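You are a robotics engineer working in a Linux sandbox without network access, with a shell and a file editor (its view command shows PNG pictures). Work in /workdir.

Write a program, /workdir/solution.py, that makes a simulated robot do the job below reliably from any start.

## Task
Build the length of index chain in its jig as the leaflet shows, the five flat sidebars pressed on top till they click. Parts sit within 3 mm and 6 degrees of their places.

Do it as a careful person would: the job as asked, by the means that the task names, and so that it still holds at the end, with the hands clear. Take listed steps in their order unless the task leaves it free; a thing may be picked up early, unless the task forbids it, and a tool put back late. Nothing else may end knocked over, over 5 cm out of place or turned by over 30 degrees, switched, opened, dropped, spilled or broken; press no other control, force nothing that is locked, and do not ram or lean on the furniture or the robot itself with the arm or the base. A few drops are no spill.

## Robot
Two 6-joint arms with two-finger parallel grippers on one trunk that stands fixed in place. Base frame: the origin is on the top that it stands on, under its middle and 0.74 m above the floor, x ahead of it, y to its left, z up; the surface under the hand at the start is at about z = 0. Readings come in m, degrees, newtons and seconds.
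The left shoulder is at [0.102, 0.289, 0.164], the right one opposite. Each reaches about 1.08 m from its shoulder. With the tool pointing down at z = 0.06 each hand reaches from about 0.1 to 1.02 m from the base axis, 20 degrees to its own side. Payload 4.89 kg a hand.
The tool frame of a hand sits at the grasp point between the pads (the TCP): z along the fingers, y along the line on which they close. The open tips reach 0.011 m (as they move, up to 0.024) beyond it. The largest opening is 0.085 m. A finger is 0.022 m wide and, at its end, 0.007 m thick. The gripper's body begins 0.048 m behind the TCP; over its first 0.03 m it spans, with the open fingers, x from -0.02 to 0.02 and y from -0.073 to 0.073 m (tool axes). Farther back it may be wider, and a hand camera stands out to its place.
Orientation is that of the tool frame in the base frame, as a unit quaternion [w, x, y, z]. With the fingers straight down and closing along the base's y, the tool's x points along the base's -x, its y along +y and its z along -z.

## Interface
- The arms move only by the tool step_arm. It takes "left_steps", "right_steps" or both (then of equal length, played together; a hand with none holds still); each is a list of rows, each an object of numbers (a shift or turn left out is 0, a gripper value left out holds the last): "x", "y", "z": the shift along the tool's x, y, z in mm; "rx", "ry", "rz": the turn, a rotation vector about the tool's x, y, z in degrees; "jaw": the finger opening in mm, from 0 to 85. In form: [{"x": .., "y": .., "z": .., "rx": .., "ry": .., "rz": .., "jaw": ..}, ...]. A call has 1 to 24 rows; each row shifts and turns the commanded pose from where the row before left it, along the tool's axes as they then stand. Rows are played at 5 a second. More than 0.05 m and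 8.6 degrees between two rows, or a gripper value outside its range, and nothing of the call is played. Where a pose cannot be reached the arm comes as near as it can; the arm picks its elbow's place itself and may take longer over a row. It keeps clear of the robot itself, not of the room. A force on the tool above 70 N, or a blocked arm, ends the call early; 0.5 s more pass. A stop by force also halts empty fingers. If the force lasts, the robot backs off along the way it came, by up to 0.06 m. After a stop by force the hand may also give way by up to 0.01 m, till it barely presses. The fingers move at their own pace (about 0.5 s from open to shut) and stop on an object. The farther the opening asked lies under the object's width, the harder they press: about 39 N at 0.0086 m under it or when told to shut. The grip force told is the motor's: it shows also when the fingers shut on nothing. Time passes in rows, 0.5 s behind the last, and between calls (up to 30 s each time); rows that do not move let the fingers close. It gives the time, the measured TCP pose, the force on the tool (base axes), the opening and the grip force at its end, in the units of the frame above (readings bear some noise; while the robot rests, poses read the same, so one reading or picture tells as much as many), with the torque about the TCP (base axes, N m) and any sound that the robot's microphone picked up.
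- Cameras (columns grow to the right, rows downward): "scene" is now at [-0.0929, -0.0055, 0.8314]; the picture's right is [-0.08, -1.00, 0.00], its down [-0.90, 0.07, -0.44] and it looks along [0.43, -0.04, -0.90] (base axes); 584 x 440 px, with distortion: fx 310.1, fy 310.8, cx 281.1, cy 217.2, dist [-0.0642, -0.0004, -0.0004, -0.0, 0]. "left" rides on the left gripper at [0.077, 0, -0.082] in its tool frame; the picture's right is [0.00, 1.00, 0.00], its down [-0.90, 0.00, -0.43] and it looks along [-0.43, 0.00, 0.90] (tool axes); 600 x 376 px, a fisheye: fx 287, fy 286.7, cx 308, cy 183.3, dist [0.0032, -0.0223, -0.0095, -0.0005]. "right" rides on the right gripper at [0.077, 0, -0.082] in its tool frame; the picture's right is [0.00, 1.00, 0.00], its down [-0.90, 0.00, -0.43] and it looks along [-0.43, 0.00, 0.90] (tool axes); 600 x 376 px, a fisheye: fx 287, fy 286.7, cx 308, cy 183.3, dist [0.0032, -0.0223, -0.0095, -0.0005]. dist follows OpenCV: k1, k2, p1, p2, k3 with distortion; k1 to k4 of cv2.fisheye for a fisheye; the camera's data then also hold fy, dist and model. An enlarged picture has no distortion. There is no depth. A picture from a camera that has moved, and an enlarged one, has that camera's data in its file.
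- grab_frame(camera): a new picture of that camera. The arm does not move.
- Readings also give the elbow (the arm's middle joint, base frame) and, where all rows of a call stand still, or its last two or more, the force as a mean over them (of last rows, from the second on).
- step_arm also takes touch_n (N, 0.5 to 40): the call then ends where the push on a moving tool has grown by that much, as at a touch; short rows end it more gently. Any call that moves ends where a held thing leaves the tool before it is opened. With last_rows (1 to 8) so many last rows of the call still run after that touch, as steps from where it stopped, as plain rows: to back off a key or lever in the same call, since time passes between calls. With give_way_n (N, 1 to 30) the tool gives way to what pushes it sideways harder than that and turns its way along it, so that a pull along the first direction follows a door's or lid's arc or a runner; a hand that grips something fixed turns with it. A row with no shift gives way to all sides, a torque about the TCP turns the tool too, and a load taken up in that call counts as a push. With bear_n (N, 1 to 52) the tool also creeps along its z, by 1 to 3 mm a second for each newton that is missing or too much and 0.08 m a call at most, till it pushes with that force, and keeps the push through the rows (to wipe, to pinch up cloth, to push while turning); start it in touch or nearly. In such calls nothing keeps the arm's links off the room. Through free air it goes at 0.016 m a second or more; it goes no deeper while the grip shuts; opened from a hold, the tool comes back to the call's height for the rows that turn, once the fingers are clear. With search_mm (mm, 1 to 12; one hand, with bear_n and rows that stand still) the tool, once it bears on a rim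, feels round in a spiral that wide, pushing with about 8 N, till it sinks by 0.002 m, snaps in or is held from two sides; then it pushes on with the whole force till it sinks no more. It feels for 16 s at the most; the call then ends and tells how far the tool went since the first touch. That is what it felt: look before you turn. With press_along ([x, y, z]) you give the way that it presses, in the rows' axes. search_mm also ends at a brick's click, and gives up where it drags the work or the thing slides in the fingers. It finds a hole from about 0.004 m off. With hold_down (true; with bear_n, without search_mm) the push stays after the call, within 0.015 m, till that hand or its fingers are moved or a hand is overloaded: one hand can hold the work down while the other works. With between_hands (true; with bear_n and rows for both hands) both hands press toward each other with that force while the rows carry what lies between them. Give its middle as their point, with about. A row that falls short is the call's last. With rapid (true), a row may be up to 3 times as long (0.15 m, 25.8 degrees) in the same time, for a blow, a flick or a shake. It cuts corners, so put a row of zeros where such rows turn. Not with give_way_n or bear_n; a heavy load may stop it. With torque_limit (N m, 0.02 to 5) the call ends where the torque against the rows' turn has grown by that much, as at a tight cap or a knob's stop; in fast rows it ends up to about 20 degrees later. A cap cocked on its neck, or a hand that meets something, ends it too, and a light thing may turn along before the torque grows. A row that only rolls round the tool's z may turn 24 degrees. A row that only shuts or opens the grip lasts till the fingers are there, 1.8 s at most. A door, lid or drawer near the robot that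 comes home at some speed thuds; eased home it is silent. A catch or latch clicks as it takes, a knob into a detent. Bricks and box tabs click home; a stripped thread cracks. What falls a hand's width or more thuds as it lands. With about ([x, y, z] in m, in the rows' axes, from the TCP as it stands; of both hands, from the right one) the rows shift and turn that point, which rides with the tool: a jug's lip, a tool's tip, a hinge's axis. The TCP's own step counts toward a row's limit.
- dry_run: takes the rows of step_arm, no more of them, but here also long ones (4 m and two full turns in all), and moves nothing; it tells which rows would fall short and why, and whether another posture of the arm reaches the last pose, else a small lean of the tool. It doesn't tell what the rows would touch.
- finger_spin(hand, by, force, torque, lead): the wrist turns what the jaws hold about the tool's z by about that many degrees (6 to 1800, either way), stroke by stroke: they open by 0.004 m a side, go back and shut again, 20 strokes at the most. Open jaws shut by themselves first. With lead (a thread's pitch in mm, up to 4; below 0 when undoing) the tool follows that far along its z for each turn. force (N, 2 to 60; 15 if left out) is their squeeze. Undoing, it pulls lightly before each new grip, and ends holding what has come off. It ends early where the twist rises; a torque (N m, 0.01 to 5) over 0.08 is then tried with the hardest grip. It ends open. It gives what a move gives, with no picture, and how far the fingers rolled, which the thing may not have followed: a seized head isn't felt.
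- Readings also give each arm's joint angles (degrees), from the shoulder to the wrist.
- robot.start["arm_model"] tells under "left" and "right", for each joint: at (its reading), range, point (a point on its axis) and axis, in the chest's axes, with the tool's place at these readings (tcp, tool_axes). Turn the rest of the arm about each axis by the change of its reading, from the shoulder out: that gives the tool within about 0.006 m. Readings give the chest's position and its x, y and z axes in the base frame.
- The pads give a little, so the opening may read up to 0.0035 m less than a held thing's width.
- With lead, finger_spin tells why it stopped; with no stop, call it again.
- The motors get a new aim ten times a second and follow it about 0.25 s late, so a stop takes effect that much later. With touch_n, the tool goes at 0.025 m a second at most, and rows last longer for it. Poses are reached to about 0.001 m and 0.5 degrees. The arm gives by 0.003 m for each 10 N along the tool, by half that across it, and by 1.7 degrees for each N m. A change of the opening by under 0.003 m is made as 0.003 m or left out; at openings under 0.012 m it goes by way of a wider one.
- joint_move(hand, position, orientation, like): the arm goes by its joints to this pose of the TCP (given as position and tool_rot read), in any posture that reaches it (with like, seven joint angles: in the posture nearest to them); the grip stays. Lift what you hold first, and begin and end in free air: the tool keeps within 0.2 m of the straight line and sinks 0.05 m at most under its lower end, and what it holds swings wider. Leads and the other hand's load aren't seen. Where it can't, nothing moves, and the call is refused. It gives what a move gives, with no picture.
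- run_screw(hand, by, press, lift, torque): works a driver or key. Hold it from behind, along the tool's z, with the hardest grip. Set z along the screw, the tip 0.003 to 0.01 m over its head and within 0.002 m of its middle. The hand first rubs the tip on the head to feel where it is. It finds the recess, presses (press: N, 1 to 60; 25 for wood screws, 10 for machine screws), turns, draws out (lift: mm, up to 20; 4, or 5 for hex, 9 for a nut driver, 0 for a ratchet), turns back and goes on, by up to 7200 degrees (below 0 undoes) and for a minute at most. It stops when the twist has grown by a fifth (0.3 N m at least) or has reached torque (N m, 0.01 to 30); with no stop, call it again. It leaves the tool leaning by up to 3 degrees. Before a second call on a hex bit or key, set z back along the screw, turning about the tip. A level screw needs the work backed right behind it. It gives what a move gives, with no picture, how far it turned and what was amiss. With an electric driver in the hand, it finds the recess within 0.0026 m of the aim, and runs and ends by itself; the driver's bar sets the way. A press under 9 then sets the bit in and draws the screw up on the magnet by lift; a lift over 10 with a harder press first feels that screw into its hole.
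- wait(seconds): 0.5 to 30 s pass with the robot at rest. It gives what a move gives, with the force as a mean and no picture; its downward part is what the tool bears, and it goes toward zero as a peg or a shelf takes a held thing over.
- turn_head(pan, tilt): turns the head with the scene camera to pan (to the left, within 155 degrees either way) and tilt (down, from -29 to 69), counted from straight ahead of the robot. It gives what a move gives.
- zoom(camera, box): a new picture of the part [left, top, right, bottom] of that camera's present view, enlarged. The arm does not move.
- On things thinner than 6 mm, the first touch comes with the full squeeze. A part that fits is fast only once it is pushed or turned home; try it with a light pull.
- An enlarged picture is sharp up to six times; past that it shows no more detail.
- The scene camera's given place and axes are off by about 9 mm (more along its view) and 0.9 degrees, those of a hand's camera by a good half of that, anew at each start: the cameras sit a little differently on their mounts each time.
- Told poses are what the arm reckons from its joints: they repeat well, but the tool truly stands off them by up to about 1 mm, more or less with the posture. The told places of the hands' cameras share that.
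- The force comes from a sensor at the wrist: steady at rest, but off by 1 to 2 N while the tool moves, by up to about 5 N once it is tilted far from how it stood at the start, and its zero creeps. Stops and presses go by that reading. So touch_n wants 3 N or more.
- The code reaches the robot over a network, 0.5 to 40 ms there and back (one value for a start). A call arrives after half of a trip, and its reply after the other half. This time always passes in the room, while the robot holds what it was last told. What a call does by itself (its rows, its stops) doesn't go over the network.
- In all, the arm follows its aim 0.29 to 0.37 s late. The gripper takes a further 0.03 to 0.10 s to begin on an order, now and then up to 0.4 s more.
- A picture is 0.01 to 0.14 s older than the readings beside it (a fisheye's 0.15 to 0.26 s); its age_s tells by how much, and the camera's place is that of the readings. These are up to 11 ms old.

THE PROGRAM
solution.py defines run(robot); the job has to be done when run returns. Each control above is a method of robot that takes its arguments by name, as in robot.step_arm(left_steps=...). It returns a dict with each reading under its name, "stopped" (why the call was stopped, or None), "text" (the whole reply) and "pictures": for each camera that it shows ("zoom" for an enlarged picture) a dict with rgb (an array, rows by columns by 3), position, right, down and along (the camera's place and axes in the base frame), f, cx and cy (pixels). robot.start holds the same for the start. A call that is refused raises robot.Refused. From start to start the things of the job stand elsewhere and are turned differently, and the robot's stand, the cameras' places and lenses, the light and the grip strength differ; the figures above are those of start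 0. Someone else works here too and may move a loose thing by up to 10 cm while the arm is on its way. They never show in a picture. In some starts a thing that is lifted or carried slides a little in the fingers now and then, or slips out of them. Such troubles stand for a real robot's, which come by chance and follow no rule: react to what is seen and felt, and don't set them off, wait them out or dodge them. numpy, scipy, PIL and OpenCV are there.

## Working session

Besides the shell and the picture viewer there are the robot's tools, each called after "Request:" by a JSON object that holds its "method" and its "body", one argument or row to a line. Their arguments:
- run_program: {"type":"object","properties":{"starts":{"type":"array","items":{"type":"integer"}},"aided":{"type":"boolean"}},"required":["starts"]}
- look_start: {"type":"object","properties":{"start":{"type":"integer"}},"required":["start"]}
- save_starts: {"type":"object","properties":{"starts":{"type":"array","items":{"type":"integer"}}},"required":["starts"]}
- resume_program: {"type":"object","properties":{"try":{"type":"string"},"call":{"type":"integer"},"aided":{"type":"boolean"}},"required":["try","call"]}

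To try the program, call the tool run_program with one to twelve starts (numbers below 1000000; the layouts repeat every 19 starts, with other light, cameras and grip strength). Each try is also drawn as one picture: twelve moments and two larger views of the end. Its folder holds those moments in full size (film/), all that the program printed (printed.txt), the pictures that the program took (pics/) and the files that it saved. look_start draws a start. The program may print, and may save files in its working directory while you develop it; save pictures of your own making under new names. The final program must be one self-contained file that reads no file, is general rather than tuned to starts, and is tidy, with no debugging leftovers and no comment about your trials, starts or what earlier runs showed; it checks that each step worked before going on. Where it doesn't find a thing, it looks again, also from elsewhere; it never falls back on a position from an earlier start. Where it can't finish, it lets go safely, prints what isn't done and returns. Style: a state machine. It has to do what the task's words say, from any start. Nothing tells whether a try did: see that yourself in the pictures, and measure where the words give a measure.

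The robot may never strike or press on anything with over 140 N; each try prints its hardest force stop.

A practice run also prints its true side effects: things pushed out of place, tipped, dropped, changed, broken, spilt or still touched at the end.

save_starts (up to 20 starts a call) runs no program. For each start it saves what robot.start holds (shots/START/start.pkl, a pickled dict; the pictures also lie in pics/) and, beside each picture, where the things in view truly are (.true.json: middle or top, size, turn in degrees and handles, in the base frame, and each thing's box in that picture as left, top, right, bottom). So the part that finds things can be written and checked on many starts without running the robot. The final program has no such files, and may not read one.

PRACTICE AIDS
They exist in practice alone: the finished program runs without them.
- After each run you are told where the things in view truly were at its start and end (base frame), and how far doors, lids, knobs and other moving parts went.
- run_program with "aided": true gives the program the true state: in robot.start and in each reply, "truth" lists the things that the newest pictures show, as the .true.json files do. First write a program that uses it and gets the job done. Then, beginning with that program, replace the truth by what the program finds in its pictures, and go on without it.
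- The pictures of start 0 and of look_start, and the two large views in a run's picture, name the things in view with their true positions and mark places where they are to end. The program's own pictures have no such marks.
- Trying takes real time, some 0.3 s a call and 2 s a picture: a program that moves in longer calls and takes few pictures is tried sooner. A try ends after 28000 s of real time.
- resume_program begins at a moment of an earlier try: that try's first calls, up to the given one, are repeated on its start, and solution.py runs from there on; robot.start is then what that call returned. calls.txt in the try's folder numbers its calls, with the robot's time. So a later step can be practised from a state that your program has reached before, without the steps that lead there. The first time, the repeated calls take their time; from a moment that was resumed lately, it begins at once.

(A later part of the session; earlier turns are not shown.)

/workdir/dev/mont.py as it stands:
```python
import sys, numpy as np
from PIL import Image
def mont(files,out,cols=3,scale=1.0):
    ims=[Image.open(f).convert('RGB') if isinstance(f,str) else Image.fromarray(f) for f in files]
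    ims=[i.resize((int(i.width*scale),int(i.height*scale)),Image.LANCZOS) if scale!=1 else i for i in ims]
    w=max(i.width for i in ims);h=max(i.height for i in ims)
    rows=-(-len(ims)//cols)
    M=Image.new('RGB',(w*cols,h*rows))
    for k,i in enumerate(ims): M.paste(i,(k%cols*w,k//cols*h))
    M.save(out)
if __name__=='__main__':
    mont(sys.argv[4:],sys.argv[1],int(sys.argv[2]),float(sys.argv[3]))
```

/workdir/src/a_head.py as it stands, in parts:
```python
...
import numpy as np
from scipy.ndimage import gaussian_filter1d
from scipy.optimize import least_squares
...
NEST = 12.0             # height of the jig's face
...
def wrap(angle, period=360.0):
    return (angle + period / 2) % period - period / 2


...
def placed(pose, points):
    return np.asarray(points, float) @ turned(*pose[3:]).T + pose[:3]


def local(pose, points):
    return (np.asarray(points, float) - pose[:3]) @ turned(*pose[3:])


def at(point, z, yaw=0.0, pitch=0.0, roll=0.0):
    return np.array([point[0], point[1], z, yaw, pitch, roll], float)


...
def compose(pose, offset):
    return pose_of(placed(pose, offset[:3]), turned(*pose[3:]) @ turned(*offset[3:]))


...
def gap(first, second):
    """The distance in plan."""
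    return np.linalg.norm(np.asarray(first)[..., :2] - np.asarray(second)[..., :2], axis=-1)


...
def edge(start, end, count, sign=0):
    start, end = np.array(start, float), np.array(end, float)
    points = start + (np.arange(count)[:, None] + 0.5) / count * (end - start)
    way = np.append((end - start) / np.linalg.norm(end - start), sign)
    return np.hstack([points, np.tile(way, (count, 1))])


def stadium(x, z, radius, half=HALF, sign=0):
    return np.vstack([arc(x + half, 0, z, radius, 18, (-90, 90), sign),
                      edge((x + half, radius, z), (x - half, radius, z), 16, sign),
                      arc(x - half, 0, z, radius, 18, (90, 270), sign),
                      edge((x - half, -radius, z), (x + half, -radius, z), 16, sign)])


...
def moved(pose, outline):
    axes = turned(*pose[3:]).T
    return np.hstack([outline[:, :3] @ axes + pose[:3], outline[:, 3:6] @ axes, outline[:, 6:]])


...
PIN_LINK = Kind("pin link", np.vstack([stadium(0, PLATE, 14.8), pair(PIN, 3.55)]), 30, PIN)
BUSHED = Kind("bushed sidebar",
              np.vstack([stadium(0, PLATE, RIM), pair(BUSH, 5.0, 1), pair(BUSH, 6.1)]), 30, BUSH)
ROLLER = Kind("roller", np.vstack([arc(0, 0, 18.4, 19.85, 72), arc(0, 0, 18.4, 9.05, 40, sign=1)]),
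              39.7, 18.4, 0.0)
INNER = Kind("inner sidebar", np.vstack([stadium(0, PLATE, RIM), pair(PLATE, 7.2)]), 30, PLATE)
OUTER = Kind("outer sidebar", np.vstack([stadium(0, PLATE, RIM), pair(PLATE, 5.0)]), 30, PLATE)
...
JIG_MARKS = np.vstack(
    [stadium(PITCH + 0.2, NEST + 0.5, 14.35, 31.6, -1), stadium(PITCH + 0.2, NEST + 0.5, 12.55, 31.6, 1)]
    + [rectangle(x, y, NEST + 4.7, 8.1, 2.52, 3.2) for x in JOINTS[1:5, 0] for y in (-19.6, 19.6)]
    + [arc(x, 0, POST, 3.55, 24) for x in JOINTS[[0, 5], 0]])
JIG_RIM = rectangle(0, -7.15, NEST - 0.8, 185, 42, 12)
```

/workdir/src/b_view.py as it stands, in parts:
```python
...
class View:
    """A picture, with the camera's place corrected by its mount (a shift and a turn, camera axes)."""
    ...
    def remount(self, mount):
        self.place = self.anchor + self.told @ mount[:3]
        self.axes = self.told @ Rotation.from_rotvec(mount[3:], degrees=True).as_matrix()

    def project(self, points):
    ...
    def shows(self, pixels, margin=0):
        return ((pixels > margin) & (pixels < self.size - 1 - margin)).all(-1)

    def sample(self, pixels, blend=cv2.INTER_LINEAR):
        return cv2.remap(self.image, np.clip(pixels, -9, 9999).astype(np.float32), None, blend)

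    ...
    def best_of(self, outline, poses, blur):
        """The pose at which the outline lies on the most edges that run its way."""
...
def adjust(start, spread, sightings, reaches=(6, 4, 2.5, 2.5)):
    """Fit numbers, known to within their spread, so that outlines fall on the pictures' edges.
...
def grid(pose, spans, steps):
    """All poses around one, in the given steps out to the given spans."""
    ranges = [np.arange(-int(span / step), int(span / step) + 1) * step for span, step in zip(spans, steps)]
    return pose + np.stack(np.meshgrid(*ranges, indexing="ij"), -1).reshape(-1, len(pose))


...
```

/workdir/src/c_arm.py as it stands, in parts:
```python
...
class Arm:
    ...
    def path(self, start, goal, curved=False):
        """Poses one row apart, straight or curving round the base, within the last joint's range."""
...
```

```bash
cd /workdir; head -24 runs/015_start0/printed.txt; ls runs/015_start0/pics/*.png; python3 dev/mont.py tmp/m.png 3 0.8 $(ls runs/015_start0/pics/*scene.png | tail -3)
```

```text
True
[-167.5, 12.4, 0.0, 35.5, 47.8, 90.0, 0.0] [-0.0279, -0.446, 0.5791]
jaw 42 False
 radial closing -30 [(120, '2ot62'), (135, '2ot51'), (150, '2ro34'), (165, '2ro37'), (180, '2ro39')]
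 radial closing -10 [(120, '2ot15'), (135, '2ot7'), (150, '1ot26'), (165, '1ro10'), (180, '1ro5')]
 radial closing 30 [(120, '2ot11'), (135, '1ot27'), (150, '1ot6'), (165, '0ro7'), (180, 'OK')]
 radial closing 60 [(120, '2ot20'), (135, '2ot5'), (150, '1ot4'), (165, '0ro12'), (180, 'OK')]
 tangential closing [(100, '1ot51'), (110, '1ot41'), (120, '1ot31'), (135, '1ot11')]
jaw 42 True
 radial closing -30 [(120, '2ot62'), (135, '2ot51'), (150, '2ro34'), (165, '2ro37'), (180, '2ro39')]
 radial closing -10 [(120, '2ot9'), (135, '1ot32'), (150, '1ot18'), (165, '1ro10'), (180, '1ro5')]
 radial closing 30 [(120, '1ot29'), (135, '1ot11'), (150, '0ro15'), (165, 'OK'), (180, 'OK')]
 radial closing 60 [(120, '1ot24'), (135, '1ot6'), (150, '0ro19'), (165, 'OK'), (180, 'OK')]
 tangential closing [(100, '1ot51'), (110, '1ot41'), (120, '1ot31'), (135, '1ot11')]
jaw 0 True
 radial closing -30 [(120, '2ot62'), (135, '2ot51'), (150, '2ro34'), (165, '2ro37'), (180, '2ro39')]
 radial closing -10 [(120, '2ot8'), (135, '1ot29'), (150, '1ro14'), (165, '1ro10'), (180, '1ro5')]
 radial closing 30 [(120, '1ot25'), (135, '1ot6'), (150, 'OK'), (165, 'OK'), (180, 'OK')]
 radial closing 60 [(120, '1ot21'), (135, '0ot72'), (150, 'OK'), (165, 'OK'), (180, 'OK')]
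 tangential closing [(100, '1ot51'), (110, '1ot41'), (120, '1ot31'), (135, '1ot11')]
(165, -354) 84 0 [(0, 0, '1ot33'), (0, 5, '0ro54'), (0, 10, '0ro34'), (15, 0, '0ro35'), (15, 5, '0ro20'), (15, 10, '0ro10'), (30, 0, '0ro12'), (30, 5, 'OK'), (30, 10, 'OK')]
(165, -354) 84 25 [(0, 0, '0ot53'), (0, 5, '0ro10'), (0, 10, 'OK'), (15, 0, 'OK'), (15, 5, 'OK'), (15, 10, 'OK'), (30, 0, 'OK'), (30, 5, 'OK'), (30, 10, 'OK')]
(165, -354) -96 0 [(0, 0, '1ot5'), (0, 5, '0ro53'), (0, 10, '0ro36'), (15, 0, '0ro36'), (15, 5, '0ro20'), (15, 10, '0ro10'), (30, 0, '0ro12'), (30, 5, 'OK'), (30, 10, 'OK')]
(165, -354) -96 25 [(0, 0, '0ro18'), (0, 5, '0ro12'), (0, 10, 'OK'), (15, 0, 'OK'), (15, 5, 'OK'), (15, 10, 'OK'), (30, 0, 'OK'), (30, 5, 'OK'), (30, 10, 'OK')]
runs/015_start0/pics/000_left.png
runs/015_start0/pics/000_right.png
runs/015_start0/pics/000_scene.png
runs/015_start0/pics/010_scene.png
runs/015_start0/pics/012_scene.png
runs/015_start0/pics/014_scene.png
```

View /workdir/tmp/m.png

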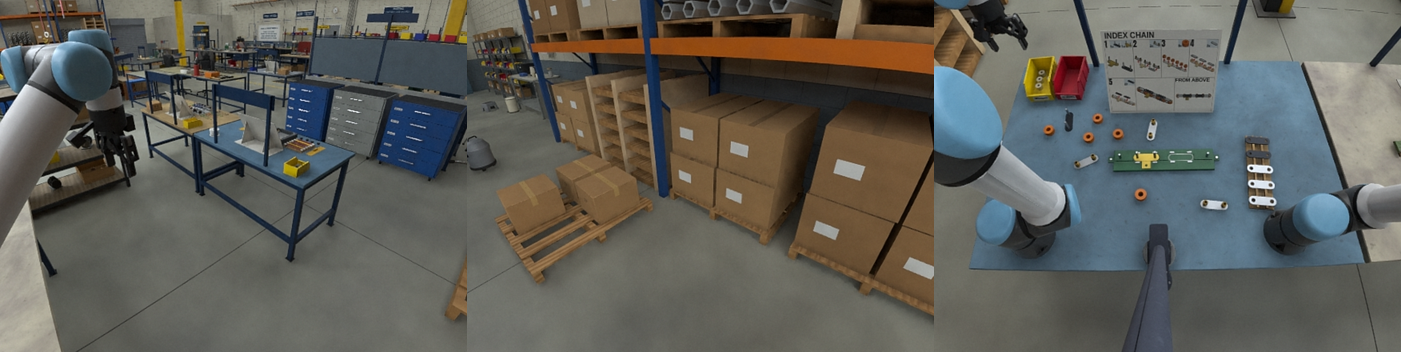

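```bash
cd /workdir; cat > dev/lib.py <<'E'
import pickle,sys,time,glob,json
sys.path.insert(0,'/workdir/dev')
from mont import mont
for _f in sorted(glob.glob('/workdir/src/[a-d]*.py')): exec(compile(open(_f).read(),_f,'exec'))
np.set_printoptions(precision=2,suppress=True,linewidth=200)
def load(s): return pickle.load(open(f'/workdir/data/{s}.pkl','rb'))
KINDS_ALL=(PIN_LINK,BUSHED,ROLLER,INNER,OUTER)
def truth(d):
    out=[]
    for t in d['truth'].values():
        k=[k for k in KINDS_ALL if t['name'].endswith(k.name)]
        if k and not any(np.hypot(*(np.array(t['centre'][:2])*1000-p[:2]))<5 for _,p in out): out.append((k[0],at(np.array(t['centre'])*1000,t['foot_top_z'][0]*1000,t['yaw'])))
    return out
E
python3 - <<'E'
exec(open('/workdir/dev/lib.py').read())
ims=[]
for s in range(19):
    d=load(s); p=[p for p in d['pics'] if p[0]=='scene'][0][1]; ims.append(p['rgb'][20:340])
    print(s,{t['name']:(t['centre'],t['size'],t['yaw']) for t in d['truth'].values() if t['name'] in('parts bin','sidebar rest','chain jig') or 'jig' in t['name']}) if s in(3,11,10) else 0
print({t['name'] for s in range(19) for t in load(s)['truth'].values()})
mont(ims,'tmp/m.png',4,0.7)
E
```

```text
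3 {'parts bin': ([0.674, 0.32, 0.038], [0.105, 0.182, 0.076], -94.0)}
10 {'sidebar rest': ([0.344, -0.345, 0.007], [0.085, 0.29, 0.014], -107.0)}
11 {'sidebar rest': ([0.341, -0.483, 0.007], [0.085, 0.29, 0.014], -72.0), 'parts bin': ([0.724, 0.27, 0.038], [0.105, 0.182, 0.076], -94.0)}
{'worn rubber', 'sidebar rest', 'chain leaflet', 'drive link', 'inner sidebar', 'outer sidebar', 'parts bin', 'chain roller', 'spacer', 'pin link', 'bushed sidebar'}
```

View /workdir/tmp/m.png

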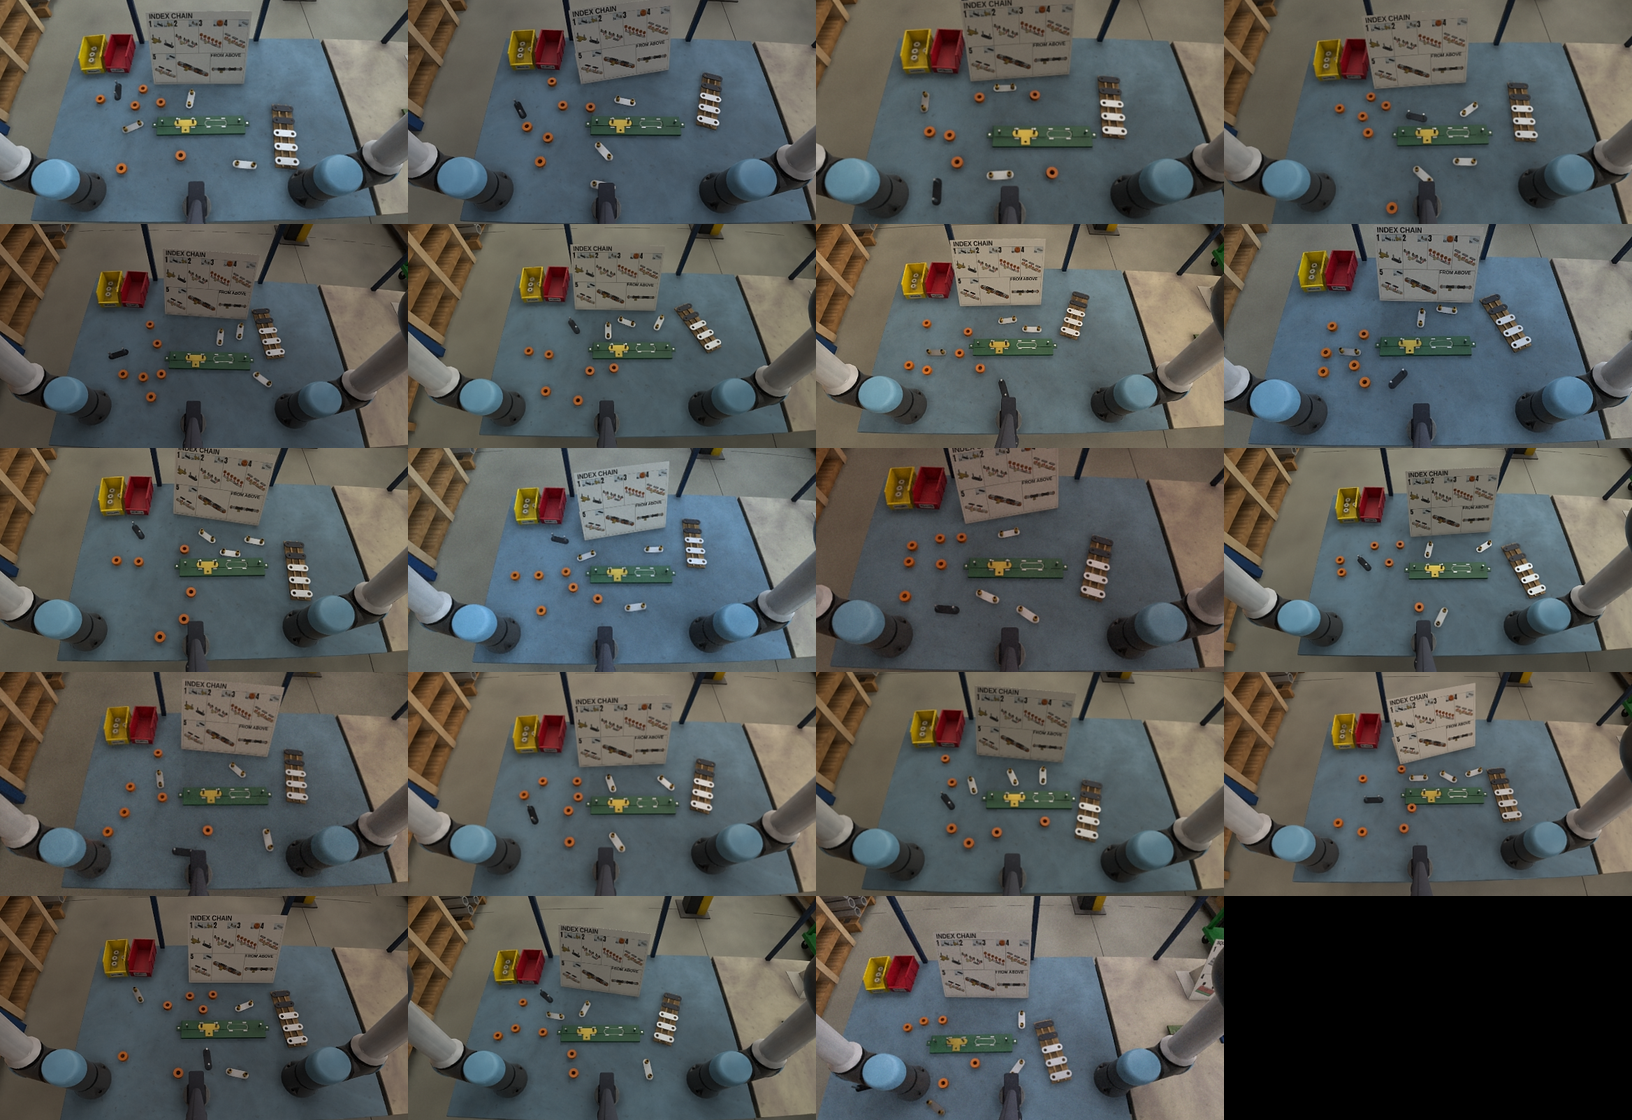

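```bash
cd /workdir; cat > src/d_find.py <<'E'


# ---------------------------------------------------------------- finding things

class Plan:
    """A view redrawn as seen from straight above, for a square on the plane at height z."""

    def __init__(self, view, middle, half, z, step):
        ticks = np.arange(-half, half, step)
        x, y = np.meshgrid(middle[0] + ticks, middle[1] + ticks)
        self.points = np.dstack([x, y, np.full_like(x, z)])
        pixels = view.project(self.points)
        self.seen = view.shows(pixels, 1)
        self.image = view.sample(pixels)
        self.step = step
E
python3 - <<'E'
exec(open('/workdir/dev/lib.py').read())
from collections import defaultdict
st=defaultdict(list)
for s in range(19):
    d=load(s); p=[p for p in d['pics'] if p[0]=='scene'][0][1]; v=View(p,np.zeros(6))
    pl=Plan(v,(300,50),330,10,2.5); L=np.log(pl.image+4)
    T=np.median(L[pl.seen],0); 
    def ch(L): return np.stack([L[...,0]-L[...,1],L[...,2]-L[...,1],L.mean(-1)],-1)
    c=ch(L-T); cb=cv2.GaussianBlur(c,(0,0),1)
    g=-(cb[...,0]+cb[...,1])/2
    st['table'].append(ch(T))
    hue=np.degrees(np.arctan2(c[...,1],c[...,0])); sat=np.hypot(c[...,0],c[...,1])
    m=(cb[...,0]<0.1)&(cb[...,1]<-0.25)
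    st['jig'].append(np.median(c[m],0))
    m=(cb[...,0]>0.6)&(cb[...,1]<-0.5)
    st['roller'].append(np.median(c[m],0))
    m=(cb[...,0]>0.25)&(cb[...,0]<0.55)&(cb[...,1]<-0.7)
    st['yellow'].append(np.median(c[m],0))
    pl=Plan(v,(720,400),150,10,2.5); c=ch(np.log(pl.image+4)-T)
    m=(c[...,0]>0.9); st['red'].append(np.median(c[m],0))
    m=(c[...,1]<-0.9)&(c[...,0]<.8); st['ybin'].append(np.median(c[m],0))
    for k,q in truth(d):
        if k is not ROLLER:
            st[k.name].append(ch(np.log(v.sample(v.project(placed(q,[[[0,0,4.8]]])))[0,0]+4)-T))
for k,a in st.items():
    a=np.array(a); print(k,np.nanmin(a,0),np.nanmedian(a,0),np.nanmax(a,0))
E
```

```text
table [-0.27  0.01  4.28] [-0.15  0.06  4.49] [-0.07  0.17  4.69]
jig [-0.23 -0.34 -0.34] [-0.16 -0.31 -0.26] [-0.12 -0.29 -0.2 ]
roller [ 0.71 -0.86 -0.18] [ 0.73 -0.76 -0.1 ] [ 0.75 -0.67 -0.04]
yellow [ 0.32 -0.91  0.06] [ 0.33 -0.86  0.32] [ 0.34 -0.83  0.4 ]
red [ 1.37  0.04 -1.1 ] [ 1.66  0.14 -0.95] [ 1.81  0.29 -0.7 ]
ybin [ 0.38 -2.2  -0.68] [ 0.39 -1.95 -0.56] [ 0.4  -1.63 -0.46]
pin link [-0.03 -0.09 -1.43] [ 0.11  0.01 -0.87] [0.19 0.07 0.02]
bushed sidebar [-0.14 -0.94 -1.51] [ 0.17 -0.08  0.47] [0.74 0.03 0.68]
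inner sidebar [ 0.15 -0.47 -0.84] [ 0.18 -0.09  0.69] [ 0.4  -0.06  0.87]
outer sidebar [ 0.08 -0.62 -0.91] [ 0.22 -0.1  -0.46] [ 0.48  0.03 -0.17]
numpy/_core/fromnumeric.py:3860: RuntimeWarning: Mean of empty slice.
  return _methods._mean(a, axis=axis, dtype=dtype,
numpy/_core/_methods.py:136: RuntimeWarning: invalid value encountered in divide
  ret = um.true_divide(
```

```bash
cd /workdir; cat > src/d_find.py <<'E'


# ---------------------------------------------------------------- finding things
# A tint is log(red / green) and log(blue / green), less those of the table top.

GREEN, ORANGE, GOLD = (-0.16, -0.31), (0.73, -0.76), (0.33, -0.86)
RED, YELLOW = (1.65, 0.15), (0.4, -1.95)


class Plan:
    """A view redrawn as seen from straight above, for a square at height z."""

    def __init__(self, view, middle, half, z, step):
        self.view, self.step = view, step
        ticks = np.arange(-half, half, step)
        x, y = np.meshgrid(middle[0] + ticks, middle[1] + ticks)
        self.points = np.dstack([x, y, np.full_like(x, z)])
        pixels = view.project(self.points)
        self.seen = view.shows(pixels, 1)
        self.logs = np.log(cv2.GaussianBlur(view.sample(pixels), (0, 0), 0.7) + 6)
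        lit = self.logs[self.seen & (self.logs.mean(2) > 3.7)]
        blueness = lit[:, 2] - lit[:, 0]
        self.table = np.median(lit[blueness >= np.median(blueness)], 0) if len(lit) else np.zeros(3)

    def tinted(self, tint, tolerance):
        logs = self.logs - self.table
        return self.seen & (np.linalg.norm(logs[..., ::2] - logs[..., 1:2] - tint, axis=2) < tolerance)

    def patches(self, mask, bridge):
        """The points of each connected patch, largest first, with gaps of up to bridge closed."""
        kernel = np.ones((int(bridge / self.step) | 1,) * 2, np.uint8)
        mask = cv2.morphologyEx(mask.astype(np.uint8), cv2.MORPH_OPEN, np.ones((2, 2), np.uint8))
        count, labels, stats, _ = cv2.connectedComponentsWithStats(cv2.morphologyEx(mask, cv2.MORPH_CLOSE, kernel))
        order = sorted(range(1, count), key=lambda label: -stats[label, cv2.CC_STAT_AREA])
        return [self.points[labels == label] for label in order[:30]]

    def matches(self, outline, yaws, least):
        """The poses at which a flat outline runs along clear edges, best first."""
        gx, gy = (cv2.Sobel(self.logs, -1, *order) / 8 for order in ((1, 0), (0, 1)))
        doubled = ((gx + 1j * gy) ** 2).mean(2)
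        doubled *= binary_erosion(self.seen, iterations=3) / (np.abs(doubled) + 0.02 ** 2)
        spectrum = fft.fft2(doubled.astype(np.complex64))
        scores = []
        for yaw in yaws:
            shape = moved(at((0, 0), 0, yaw), outline)
            pattern = np.zeros(doubled.shape, np.complex64)
            column, row = np.round(shape[:, :2] / self.step).astype(int).T
            np.add.at(pattern, (row, column), -(shape[:, 3] + 1j * shape[:, 4]) ** 2 / len(shape))
            scores.append(fft.ifft2(spectrum * fft.fft2(pattern).conj()).real)
        best, way = np.max(scores, 0), np.argmax(scores, 0)
        peaks = np.argwhere((best > least) & (best == maximum_filter(best, int(24 / self.step))))
        return [(best[row, column], at(self.points[row, column], self.points[0, 0, 2], yaws[way[row, column]]))
                for row, column in sorted(peaks, key=lambda peak: -best[tuple(peak)])]


def bounds(points):
    """The pose and the half sizes of the smallest rectangle round the points, long side first."""
    middle, size, angle = cv2.minAreaRect(points[:, :2].astype(np.float32))
    return at(middle, 0, angle + 90 * (size[1] > size[0])), np.array(sorted(size, reverse=True)) / 2
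E
python3 - <<'E'
s=open('/workdir/src/a_head.py').read()
s=s.replace("from scipy.ndimage import gaussian_filter1d","from scipy import fft\nfrom scipy.ndimage import binary_erosion, gaussian_filter1d, maximum_filter")
open('/workdir/src/a_head.py','w').write(s)
exec(open('/workdir/dev/lib.py').read())
T=[];F=[];TR=[];FR=[]
t0=time.time()
for s in range(19):
    d=load(s); tr=truth(d); best={i:0 for i in range(len(tr))}; fal=[];falr=[]
    for n,p,xy,_ in d['pics']:
        if n!='tile': continue
        v=View(p,np.zeros(6)); pl=Plan(v,xy,300,11,1.5)
        for sc,q in pl.matches(stadium(0,0,15),np.arange(0,180,5),0.3):
            m=[i for i,(k,t) in enumerate(tr) if k.half and gap(t,q)<28 and abs(wrap(t[3]-q[3],180))<10]
            if m: best[m[0]]=max(best[m[0]],sc)
            else: fal.append((round(float(sc),2),*map(int,q[[0,1,3]])))
        for sc,q in pl.matches(ROLLER.outline,[0],0.3):
            m=[i for i,(k,t) in enumerate(tr) if not k.half and gap(t,q)<28]
            if m: best[m[0]]=max(best[m[0]],sc)
            else: falr.append((round(float(sc),2),*map(int,q[[0,1]])))
    print(s,'links',np.sort([best[i] for i in best if tr[i][0].half]),'false',len(fal),sorted(fal)[::-1][:3])
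    print('   rollers',np.sort([best[i] for i in best if not tr[i][0].half]),len(falr),sorted(falr)[::-1][:2])
print(time.time()-t0)
E
```

```text
0 links [0.67 0.82 0.83 0.85 0.87 0.91 0.98 0.98 0.98] false 584 [(0.88, 339, -81, 90), (0.8, 339, 47, 90), (0.77, 624, 502, 95)]
   rollers [0.97 0.98 0.98 0.98 0.98 0.98] 97 [(0.62, 427, 32), (0.54, 733, 540)]
1 links [0.62 0.71 0.88 0.91 0.93 0.93 0.97 0.97 0.98] false 518 [(0.91, 337, -194, 90), (0.88, 337, -194, 90), (0.81, 342, -66, 90)]
   rollers [0.98 0.98 0.98 0.98 0.99 0.99] 68 [(0.6, 232, 23), (0.58, 723, 421)]
2 links [0.68 0.75 0.85 0.86 0.88 0.94 0.99 0.99 0.99] false 599 [(0.88, 286, -176, 90), (0.88, 286, -176, 90), (0.86, 288, -48, 90)]
   rollers [0.98 0.98 0.98 0.98 0.98 0.99] 103 [(0.59, 703, 444), (0.59, 664, 441)]
3 links [0.6  0.68 0.69 0.72 0.73 0.75 0.81 0.84 0.94] false 562 [(0.98, 408, -443, 90), (0.98, 346, -440, 90), (0.98, 285, -437, 90)]
   rollers [0.97 0.98 0.98 0.98 0.98 0.99] 86 [(0.62, 381, -183), (0.61, 381, -182)]
4 links [0.82 0.84 0.85 0.86 0.9  0.9  0.97 0.97 0.98] false 658 [(0.88, 287, -123, 90), (0.87, 285, -125, 90), (0.84, 291, 2, 90)]
   rollers [0.98 0.98 0.98 0.98 0.98 0.99] 92 [(0.65, 369, -110), (0.63, 402, -208)]
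5 links [0.76 0.83 0.84 0.89 0.9  0.91 0.99 0.99 0.99] false 521 [(0.88, 340, -193, 90), (0.86, 343, -66, 90), (0.85, 340, -192, 90)]
   rollers [0.98 0.98 0.98 0.98 0.99 0.99] 78 [(0.64, 405, -17), (0.58, 700, 411)]
6 links [0.65 0.69 0.7  0.71 0.73 0.74 0.75 0.98 0.99] false 556 [(0.98, 547, -326, 70), (0.94, 663, -371, 70), (0.9, 604, -349, 70)]
   rollers [0.   0.   0.97 0.98 0.98 0.99] 85 [(0.98, 483, 432), (0.98, 432, 217)]
7 links [0.73 0.77 0.79 0.86 0.91 0.91 0.98 0.98 0.98] false 583 [(0.87, 352, -86, 90), (0.75, 648, 391, 85), (0.75, 354, 44, 90)]
   rollers [0.98 0.98 0.98 0.98 0.98 0.99] 82 [(0.64, 445, 0), (0.52, 310, 257)]
8 links [0.   0.   0.61 0.62 0.82 0.87 0.97 0.98 0.98] false 463 [(0.9, 372, -179, 90), (0.87, 372, -177, 90), (0.86, 483, -464, 85)]
   rollers [0.   0.   0.   0.98 0.98 0.98] 90 [(0.98, 456, 55), (0.98, 396, 364)]
9 links [0.71 0.72 0.88 0.88 0.91 0.94 0.98 0.98 0.99] false 545 [(0.88, 339, -182, 90), (0.87, 339, -183, 90), (0.86, 342, -57, 90)]
   rollers [0.97 0.98 0.98 0.98 0.98 0.99] 83 [(0.57, 703, 426), (0.56, 742, 432)]
10 links [0.77 0.82 0.84 0.89 0.94 0.96 0.98 0.98 0.98] false 609 [(0.89, 360, -75, 90), (0.78, 669, 526, 90), (0.77, 361, 52, 90)]
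   rollers [0.   0.   0.   0.   0.97 0.98] 83 [(0.98, 496, 217), (0.98, 496, 217)]
11 links [0.43 0.56 0.68 0.69 0.72 0.82 0.85 0.88 0.92] false 508 [(0.98, 310, -524, 110), (0.98, 251, -542, 110), (0.98, 250, -542, 110)]
   rollers [0.97 0.98 0.98 0.98 0.98 0.99] 80 [(0.66, 435, -33), (0.61, 742, 424)]
12 links [0.62 0.68 0.69 0.81 0.89 0.9  0.95 0.95 0.95] false 580 [(0.93, 583, -488, 85), (0.9, 348, -194, 90), (0.89, 349, -192, 90)]
   rollers [0.98 0.98 0.98 0.98 0.98 0.98] 77 [(0.56, 390, 161), (0.52, 717, 426)]
13 links [0.64 0.72 0.74 0.77 0.79 0.81 0.92 0.92 0.93] false 581 [(0.92, 351, -461, 75), (0.92, 304, -194, 90), (0.91, 411, -479, 75)]
   rollers [0.98 0.98 0.98 0.98 0.98 0.99] 90 [(0.63, 372, -36), (0.6, 360, -430)]
14 links [0.79 0.81 0.82 0.85 0.86 0.96 0.99 0.99 0.99] false 579 [(0.88, 333, -9, 90), (0.87, 328, -135, 90), (0.75, 627, 429, 90)]
   rollers [0.98 0.98 0.98 0.98 0.98 0.99] 104 [(0.62, 409, -137), (0.6, 409, -137)]
15 links [0.69 0.7  0.8  0.85 0.91 0.92 0.97 0.97 0.98] false 479 [(0.89, 355, -179, 90), (0.86, 355, -179, 90), (0.79, 357, -51, 90)]
   rollers [0.97 0.98 0.98 0.98 0.98 0.98] 86 [(0.55, 320, -51), (0.54, 721, 442)]
16 links [0.82 0.83 0.84 0.89 0.89 0.92 0.97 0.97 0.97] false 552 [(0.92, 305, -184, 90), (0.9, 306, -182, 90), (0.9, 304, -183, 90)]
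   rollers [0.98 0.98 0.98 0.98 0.99 0.99] 94 [(0.63, 399, -194), (0.59, 399, -194)]
17 links [0.   0.73 0.79 0.8  0.89 0.91 0.98 0.98 0.99] false 637 [(0.91, 284, -44, 90), (0.9, 477, 295, 45), (0.89, 477, 294, 45)]
   rollers [0.97 0.97 0.98 0.98 0.99 0.99] 87 [(0.55, 726, 549), (0.55, 375, 109)]
18 links [0.   0.64 0.87 0.87 0.88 0.9  0.98 0.98 0.98] false 747 [(0.9, 234, 122, 90), (0.89, 235, 122, 90), (0.81, 234, 250, 90)]
   rollers [0.   0.97 0.98 0.98 0.98 0.98] 120 [(0.63, 667, 732), (0.62, -65, 284)]
22.123939037322998
```

```bash
cd /workdir; cat >> src/d_find.py <<'E'


def find_jig(view):
    """The rough pose of the green jig, told end from end by the gilt link in it, or None."""
    plan = Plan(view, (350, 0), 560, NEST, 2.5)
    for patch in plan.patches(plan.tinted(GREEN, 0.14), 15):
        pose, halves = bounds(patch)
        if 170 < halves[0] < 225 and 34 < halves[1] < 60:
            gold = local(pose, plan.points[plan.tinted(GOLD, 0.3)])
            gold = gold[(np.abs(gold[:, :2]) < halves - 8).all(1)]
            if len(gold) > 100:
                pose[3] = wrap(pose[3] + 180 * (np.median(gold[:, 0]) > 0))
                return compose(pose, at((0, 7), 0))
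    return None


def find_leaflet(view):
    """The pose of the middle of the leaflet's foot, with x pointing behind it."""
    poses = grid(at((560, 0), 0), (160, 330, 0, 32, 0, 0), (6, 8, 1, 2, 1, 1))
    rough = view.best_of(LEAFLET, poses, 2.0)
    return adjust(rough, (6, 6, 0.1, 2, 0.1, 0.1), lambda pose: [(view, moved(pose, LEAFLET))], (3, 2.5))


def find_bins(view):
    plan = Plan(view, (500, 0), 800, 0, 4)
    patches = plan.patches(plan.tinted(RED, 0.7) | plan.tinted(YELLOW, 0.6), 12)
    return [bounds(patch) for patch in patches if len(patch) * plan.step ** 2 > 8000]


def calibrate(views, roughs, mount, jig, leeway):
    """Fit a camera's mount, and the jig's pose within the leeway, to pictures of the empty jig."""
    marks = np.vstack([JIG_MARKS, JIG_RIM])
    targets = []
    for view, rough in zip(views, roughs):
        seen = view.best_of(marks[::2], grid(rough, (15, 15, 16, 2, 0, 0), (1.5, 1.5, 4, 1, 1, 1)), 2.0)
        seen = adjust(seen, (3, 3, 5, 1, 0.5, 0.5), lambda pose: [(view, moved(pose, JIG_MARKS))], (4, 2.5))
        targets.append(view.project(moved(seen, JIG_MARKS)[:, :3]))

    def sightings(numbers):
        for view in views:
            view.remount(numbers[:6])
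        return [(view, moved(at(numbers[6:], 0, numbers[8]), JIG_MARKS)) for view in views]

    def errors(scaled):
        misses = [(view.project(outline[:, :3]) - target)[view.shows(target)].ravel()
                  for (view, outline), target in zip(sightings(start + scaled * spread), targets)]
        return np.concatenate(misses + [2 * scaled])

    start = np.append(mount, jig[[0, 1, 3]])
    spread = np.array([6, 6, 6, 0.6, 0.6, 0.6, leeway, leeway, leeway / 7])
    numbers = adjust(start + spread * least_squares(errors, np.zeros(9)).x, spread, sightings, (3, 2.5))
    support = min(view.support(outline) for view, outline in sightings(numbers))
    return numbers[:6], at(numbers[6:], 0, numbers[8]), support
E
cat >> src/a_head.py <<'E'
LEAFLET = np.vstack([edge((0, -210, 0), (0, 210, 0), 30), edge((96, -210, 265), (96, 210, 265), 14)]
                    + [edge((0, y, 0), (96, y, 265), 14) for y in (-210, 210)])
E
python3 - <<'E'
exec(open('/workdir/dev/lib.py').read())
mounts={}
for s in range(19):
    t0=time.time()
    d=load(s); p=[p for p in d['pics'] if p[0]=='scene'][0][1]; v=View(p,np.zeros(6))
    j=find_jig(v)
    tl={t['name']:t for t in d['truth'].values()}
    tiles=[(View(p,np.zeros(6)),xy) for n,p,xy,_ in d['pics'] if n=='tile']
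    tv=max(tiles,key=lambda t:t[0].shows(t[0].project(moved(j,JIG_MARKS)[:,:3]),8).sum())[0]
    if 'drive link' in tl:
        t=tl['drive link']; jt=compose(at(np.array(t['centre'])*1000,0,t['yaw']),at((63.5,15),0))
    else:
        # mount from rollers
        tr=truth(d); P=[];Q=[]
        for tv_,xy in tiles:
            for sc,q in Plan(tv_,xy,300,18.4,1.5).matches(ROLLER.outline,[0],0.9):
                m=[t for k,t in tr if not k.half and gap(t,q)<45]
                if len(m)==1: P.append(np.append(m[0][:2],18.4)); Q.append(v.project(q[:3]))
        def f(m): v.remount(m*[9,9,9,.9,.9,.9]); return np.append((v.project(np.array(P))-Q).ravel()*3,m)
        m=least_squares(f,np.zeros(6)).x*[9,9,9,.9,.9,.9]; v.remount(m); jt=find_jig(v); v.remount(np.zeros(6)); print('no drive link',end=' ')
    m,jj,sup=calibrate([tv],[j],np.zeros(6),jt,0.3); mounts[s]=(m,jt)
    v.remount(m); lf=find_leaflet(v); t=tl['chain leaflet']; lt=compose(at(np.array(t['centre'])*1000,0,t['yaw']+90),at((-96.5,0),0))
    print(s,'jig',j[[0,1,3]].round(),'true',jt[[0,1,3]].round(),'sup %.2f'%sup,'leaflet err',(lf-lt)[[0,1,3]].round(1),'%.2f'%v.support(moved(lf,LEAFLET)),'bins',[(b[0][[0,1,3]].round(),b[1].round()) for b in find_bins(v)],'%.1fs'%(time.time()-t0))
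pickle.dump(mounts,open('data/mounts.pkl','wb'))
E
```

```text
0 jig [337. -10. -89.] true [340. -20. -90.] sup 0.95 leaflet err [11.   0.8 -2.4] 0.79 bins [(array([778., 458.,  86.]), array([140., 129.]))] 2.3s
no drive link 1 jig [ 338. -124.  -90.] true [ 340. -112.  -90.] sup 0.95 leaflet err [ 5.1 11.4  0.1] 0.78 bins [(array([782., 378.,  87.]), array([144., 131.]))] 2.6sTraceback (most recent call last):
  File "<stdin>", line 9, in <module>
  File "<stdin>", line 9, in <lambda>
  File "/workdir/src/a_head.py", line 118, in moved
    axes = turned(*pose[3:]).T
                   ~~~~^^^^
TypeError: 'NoneType' object is not subscriptable
```

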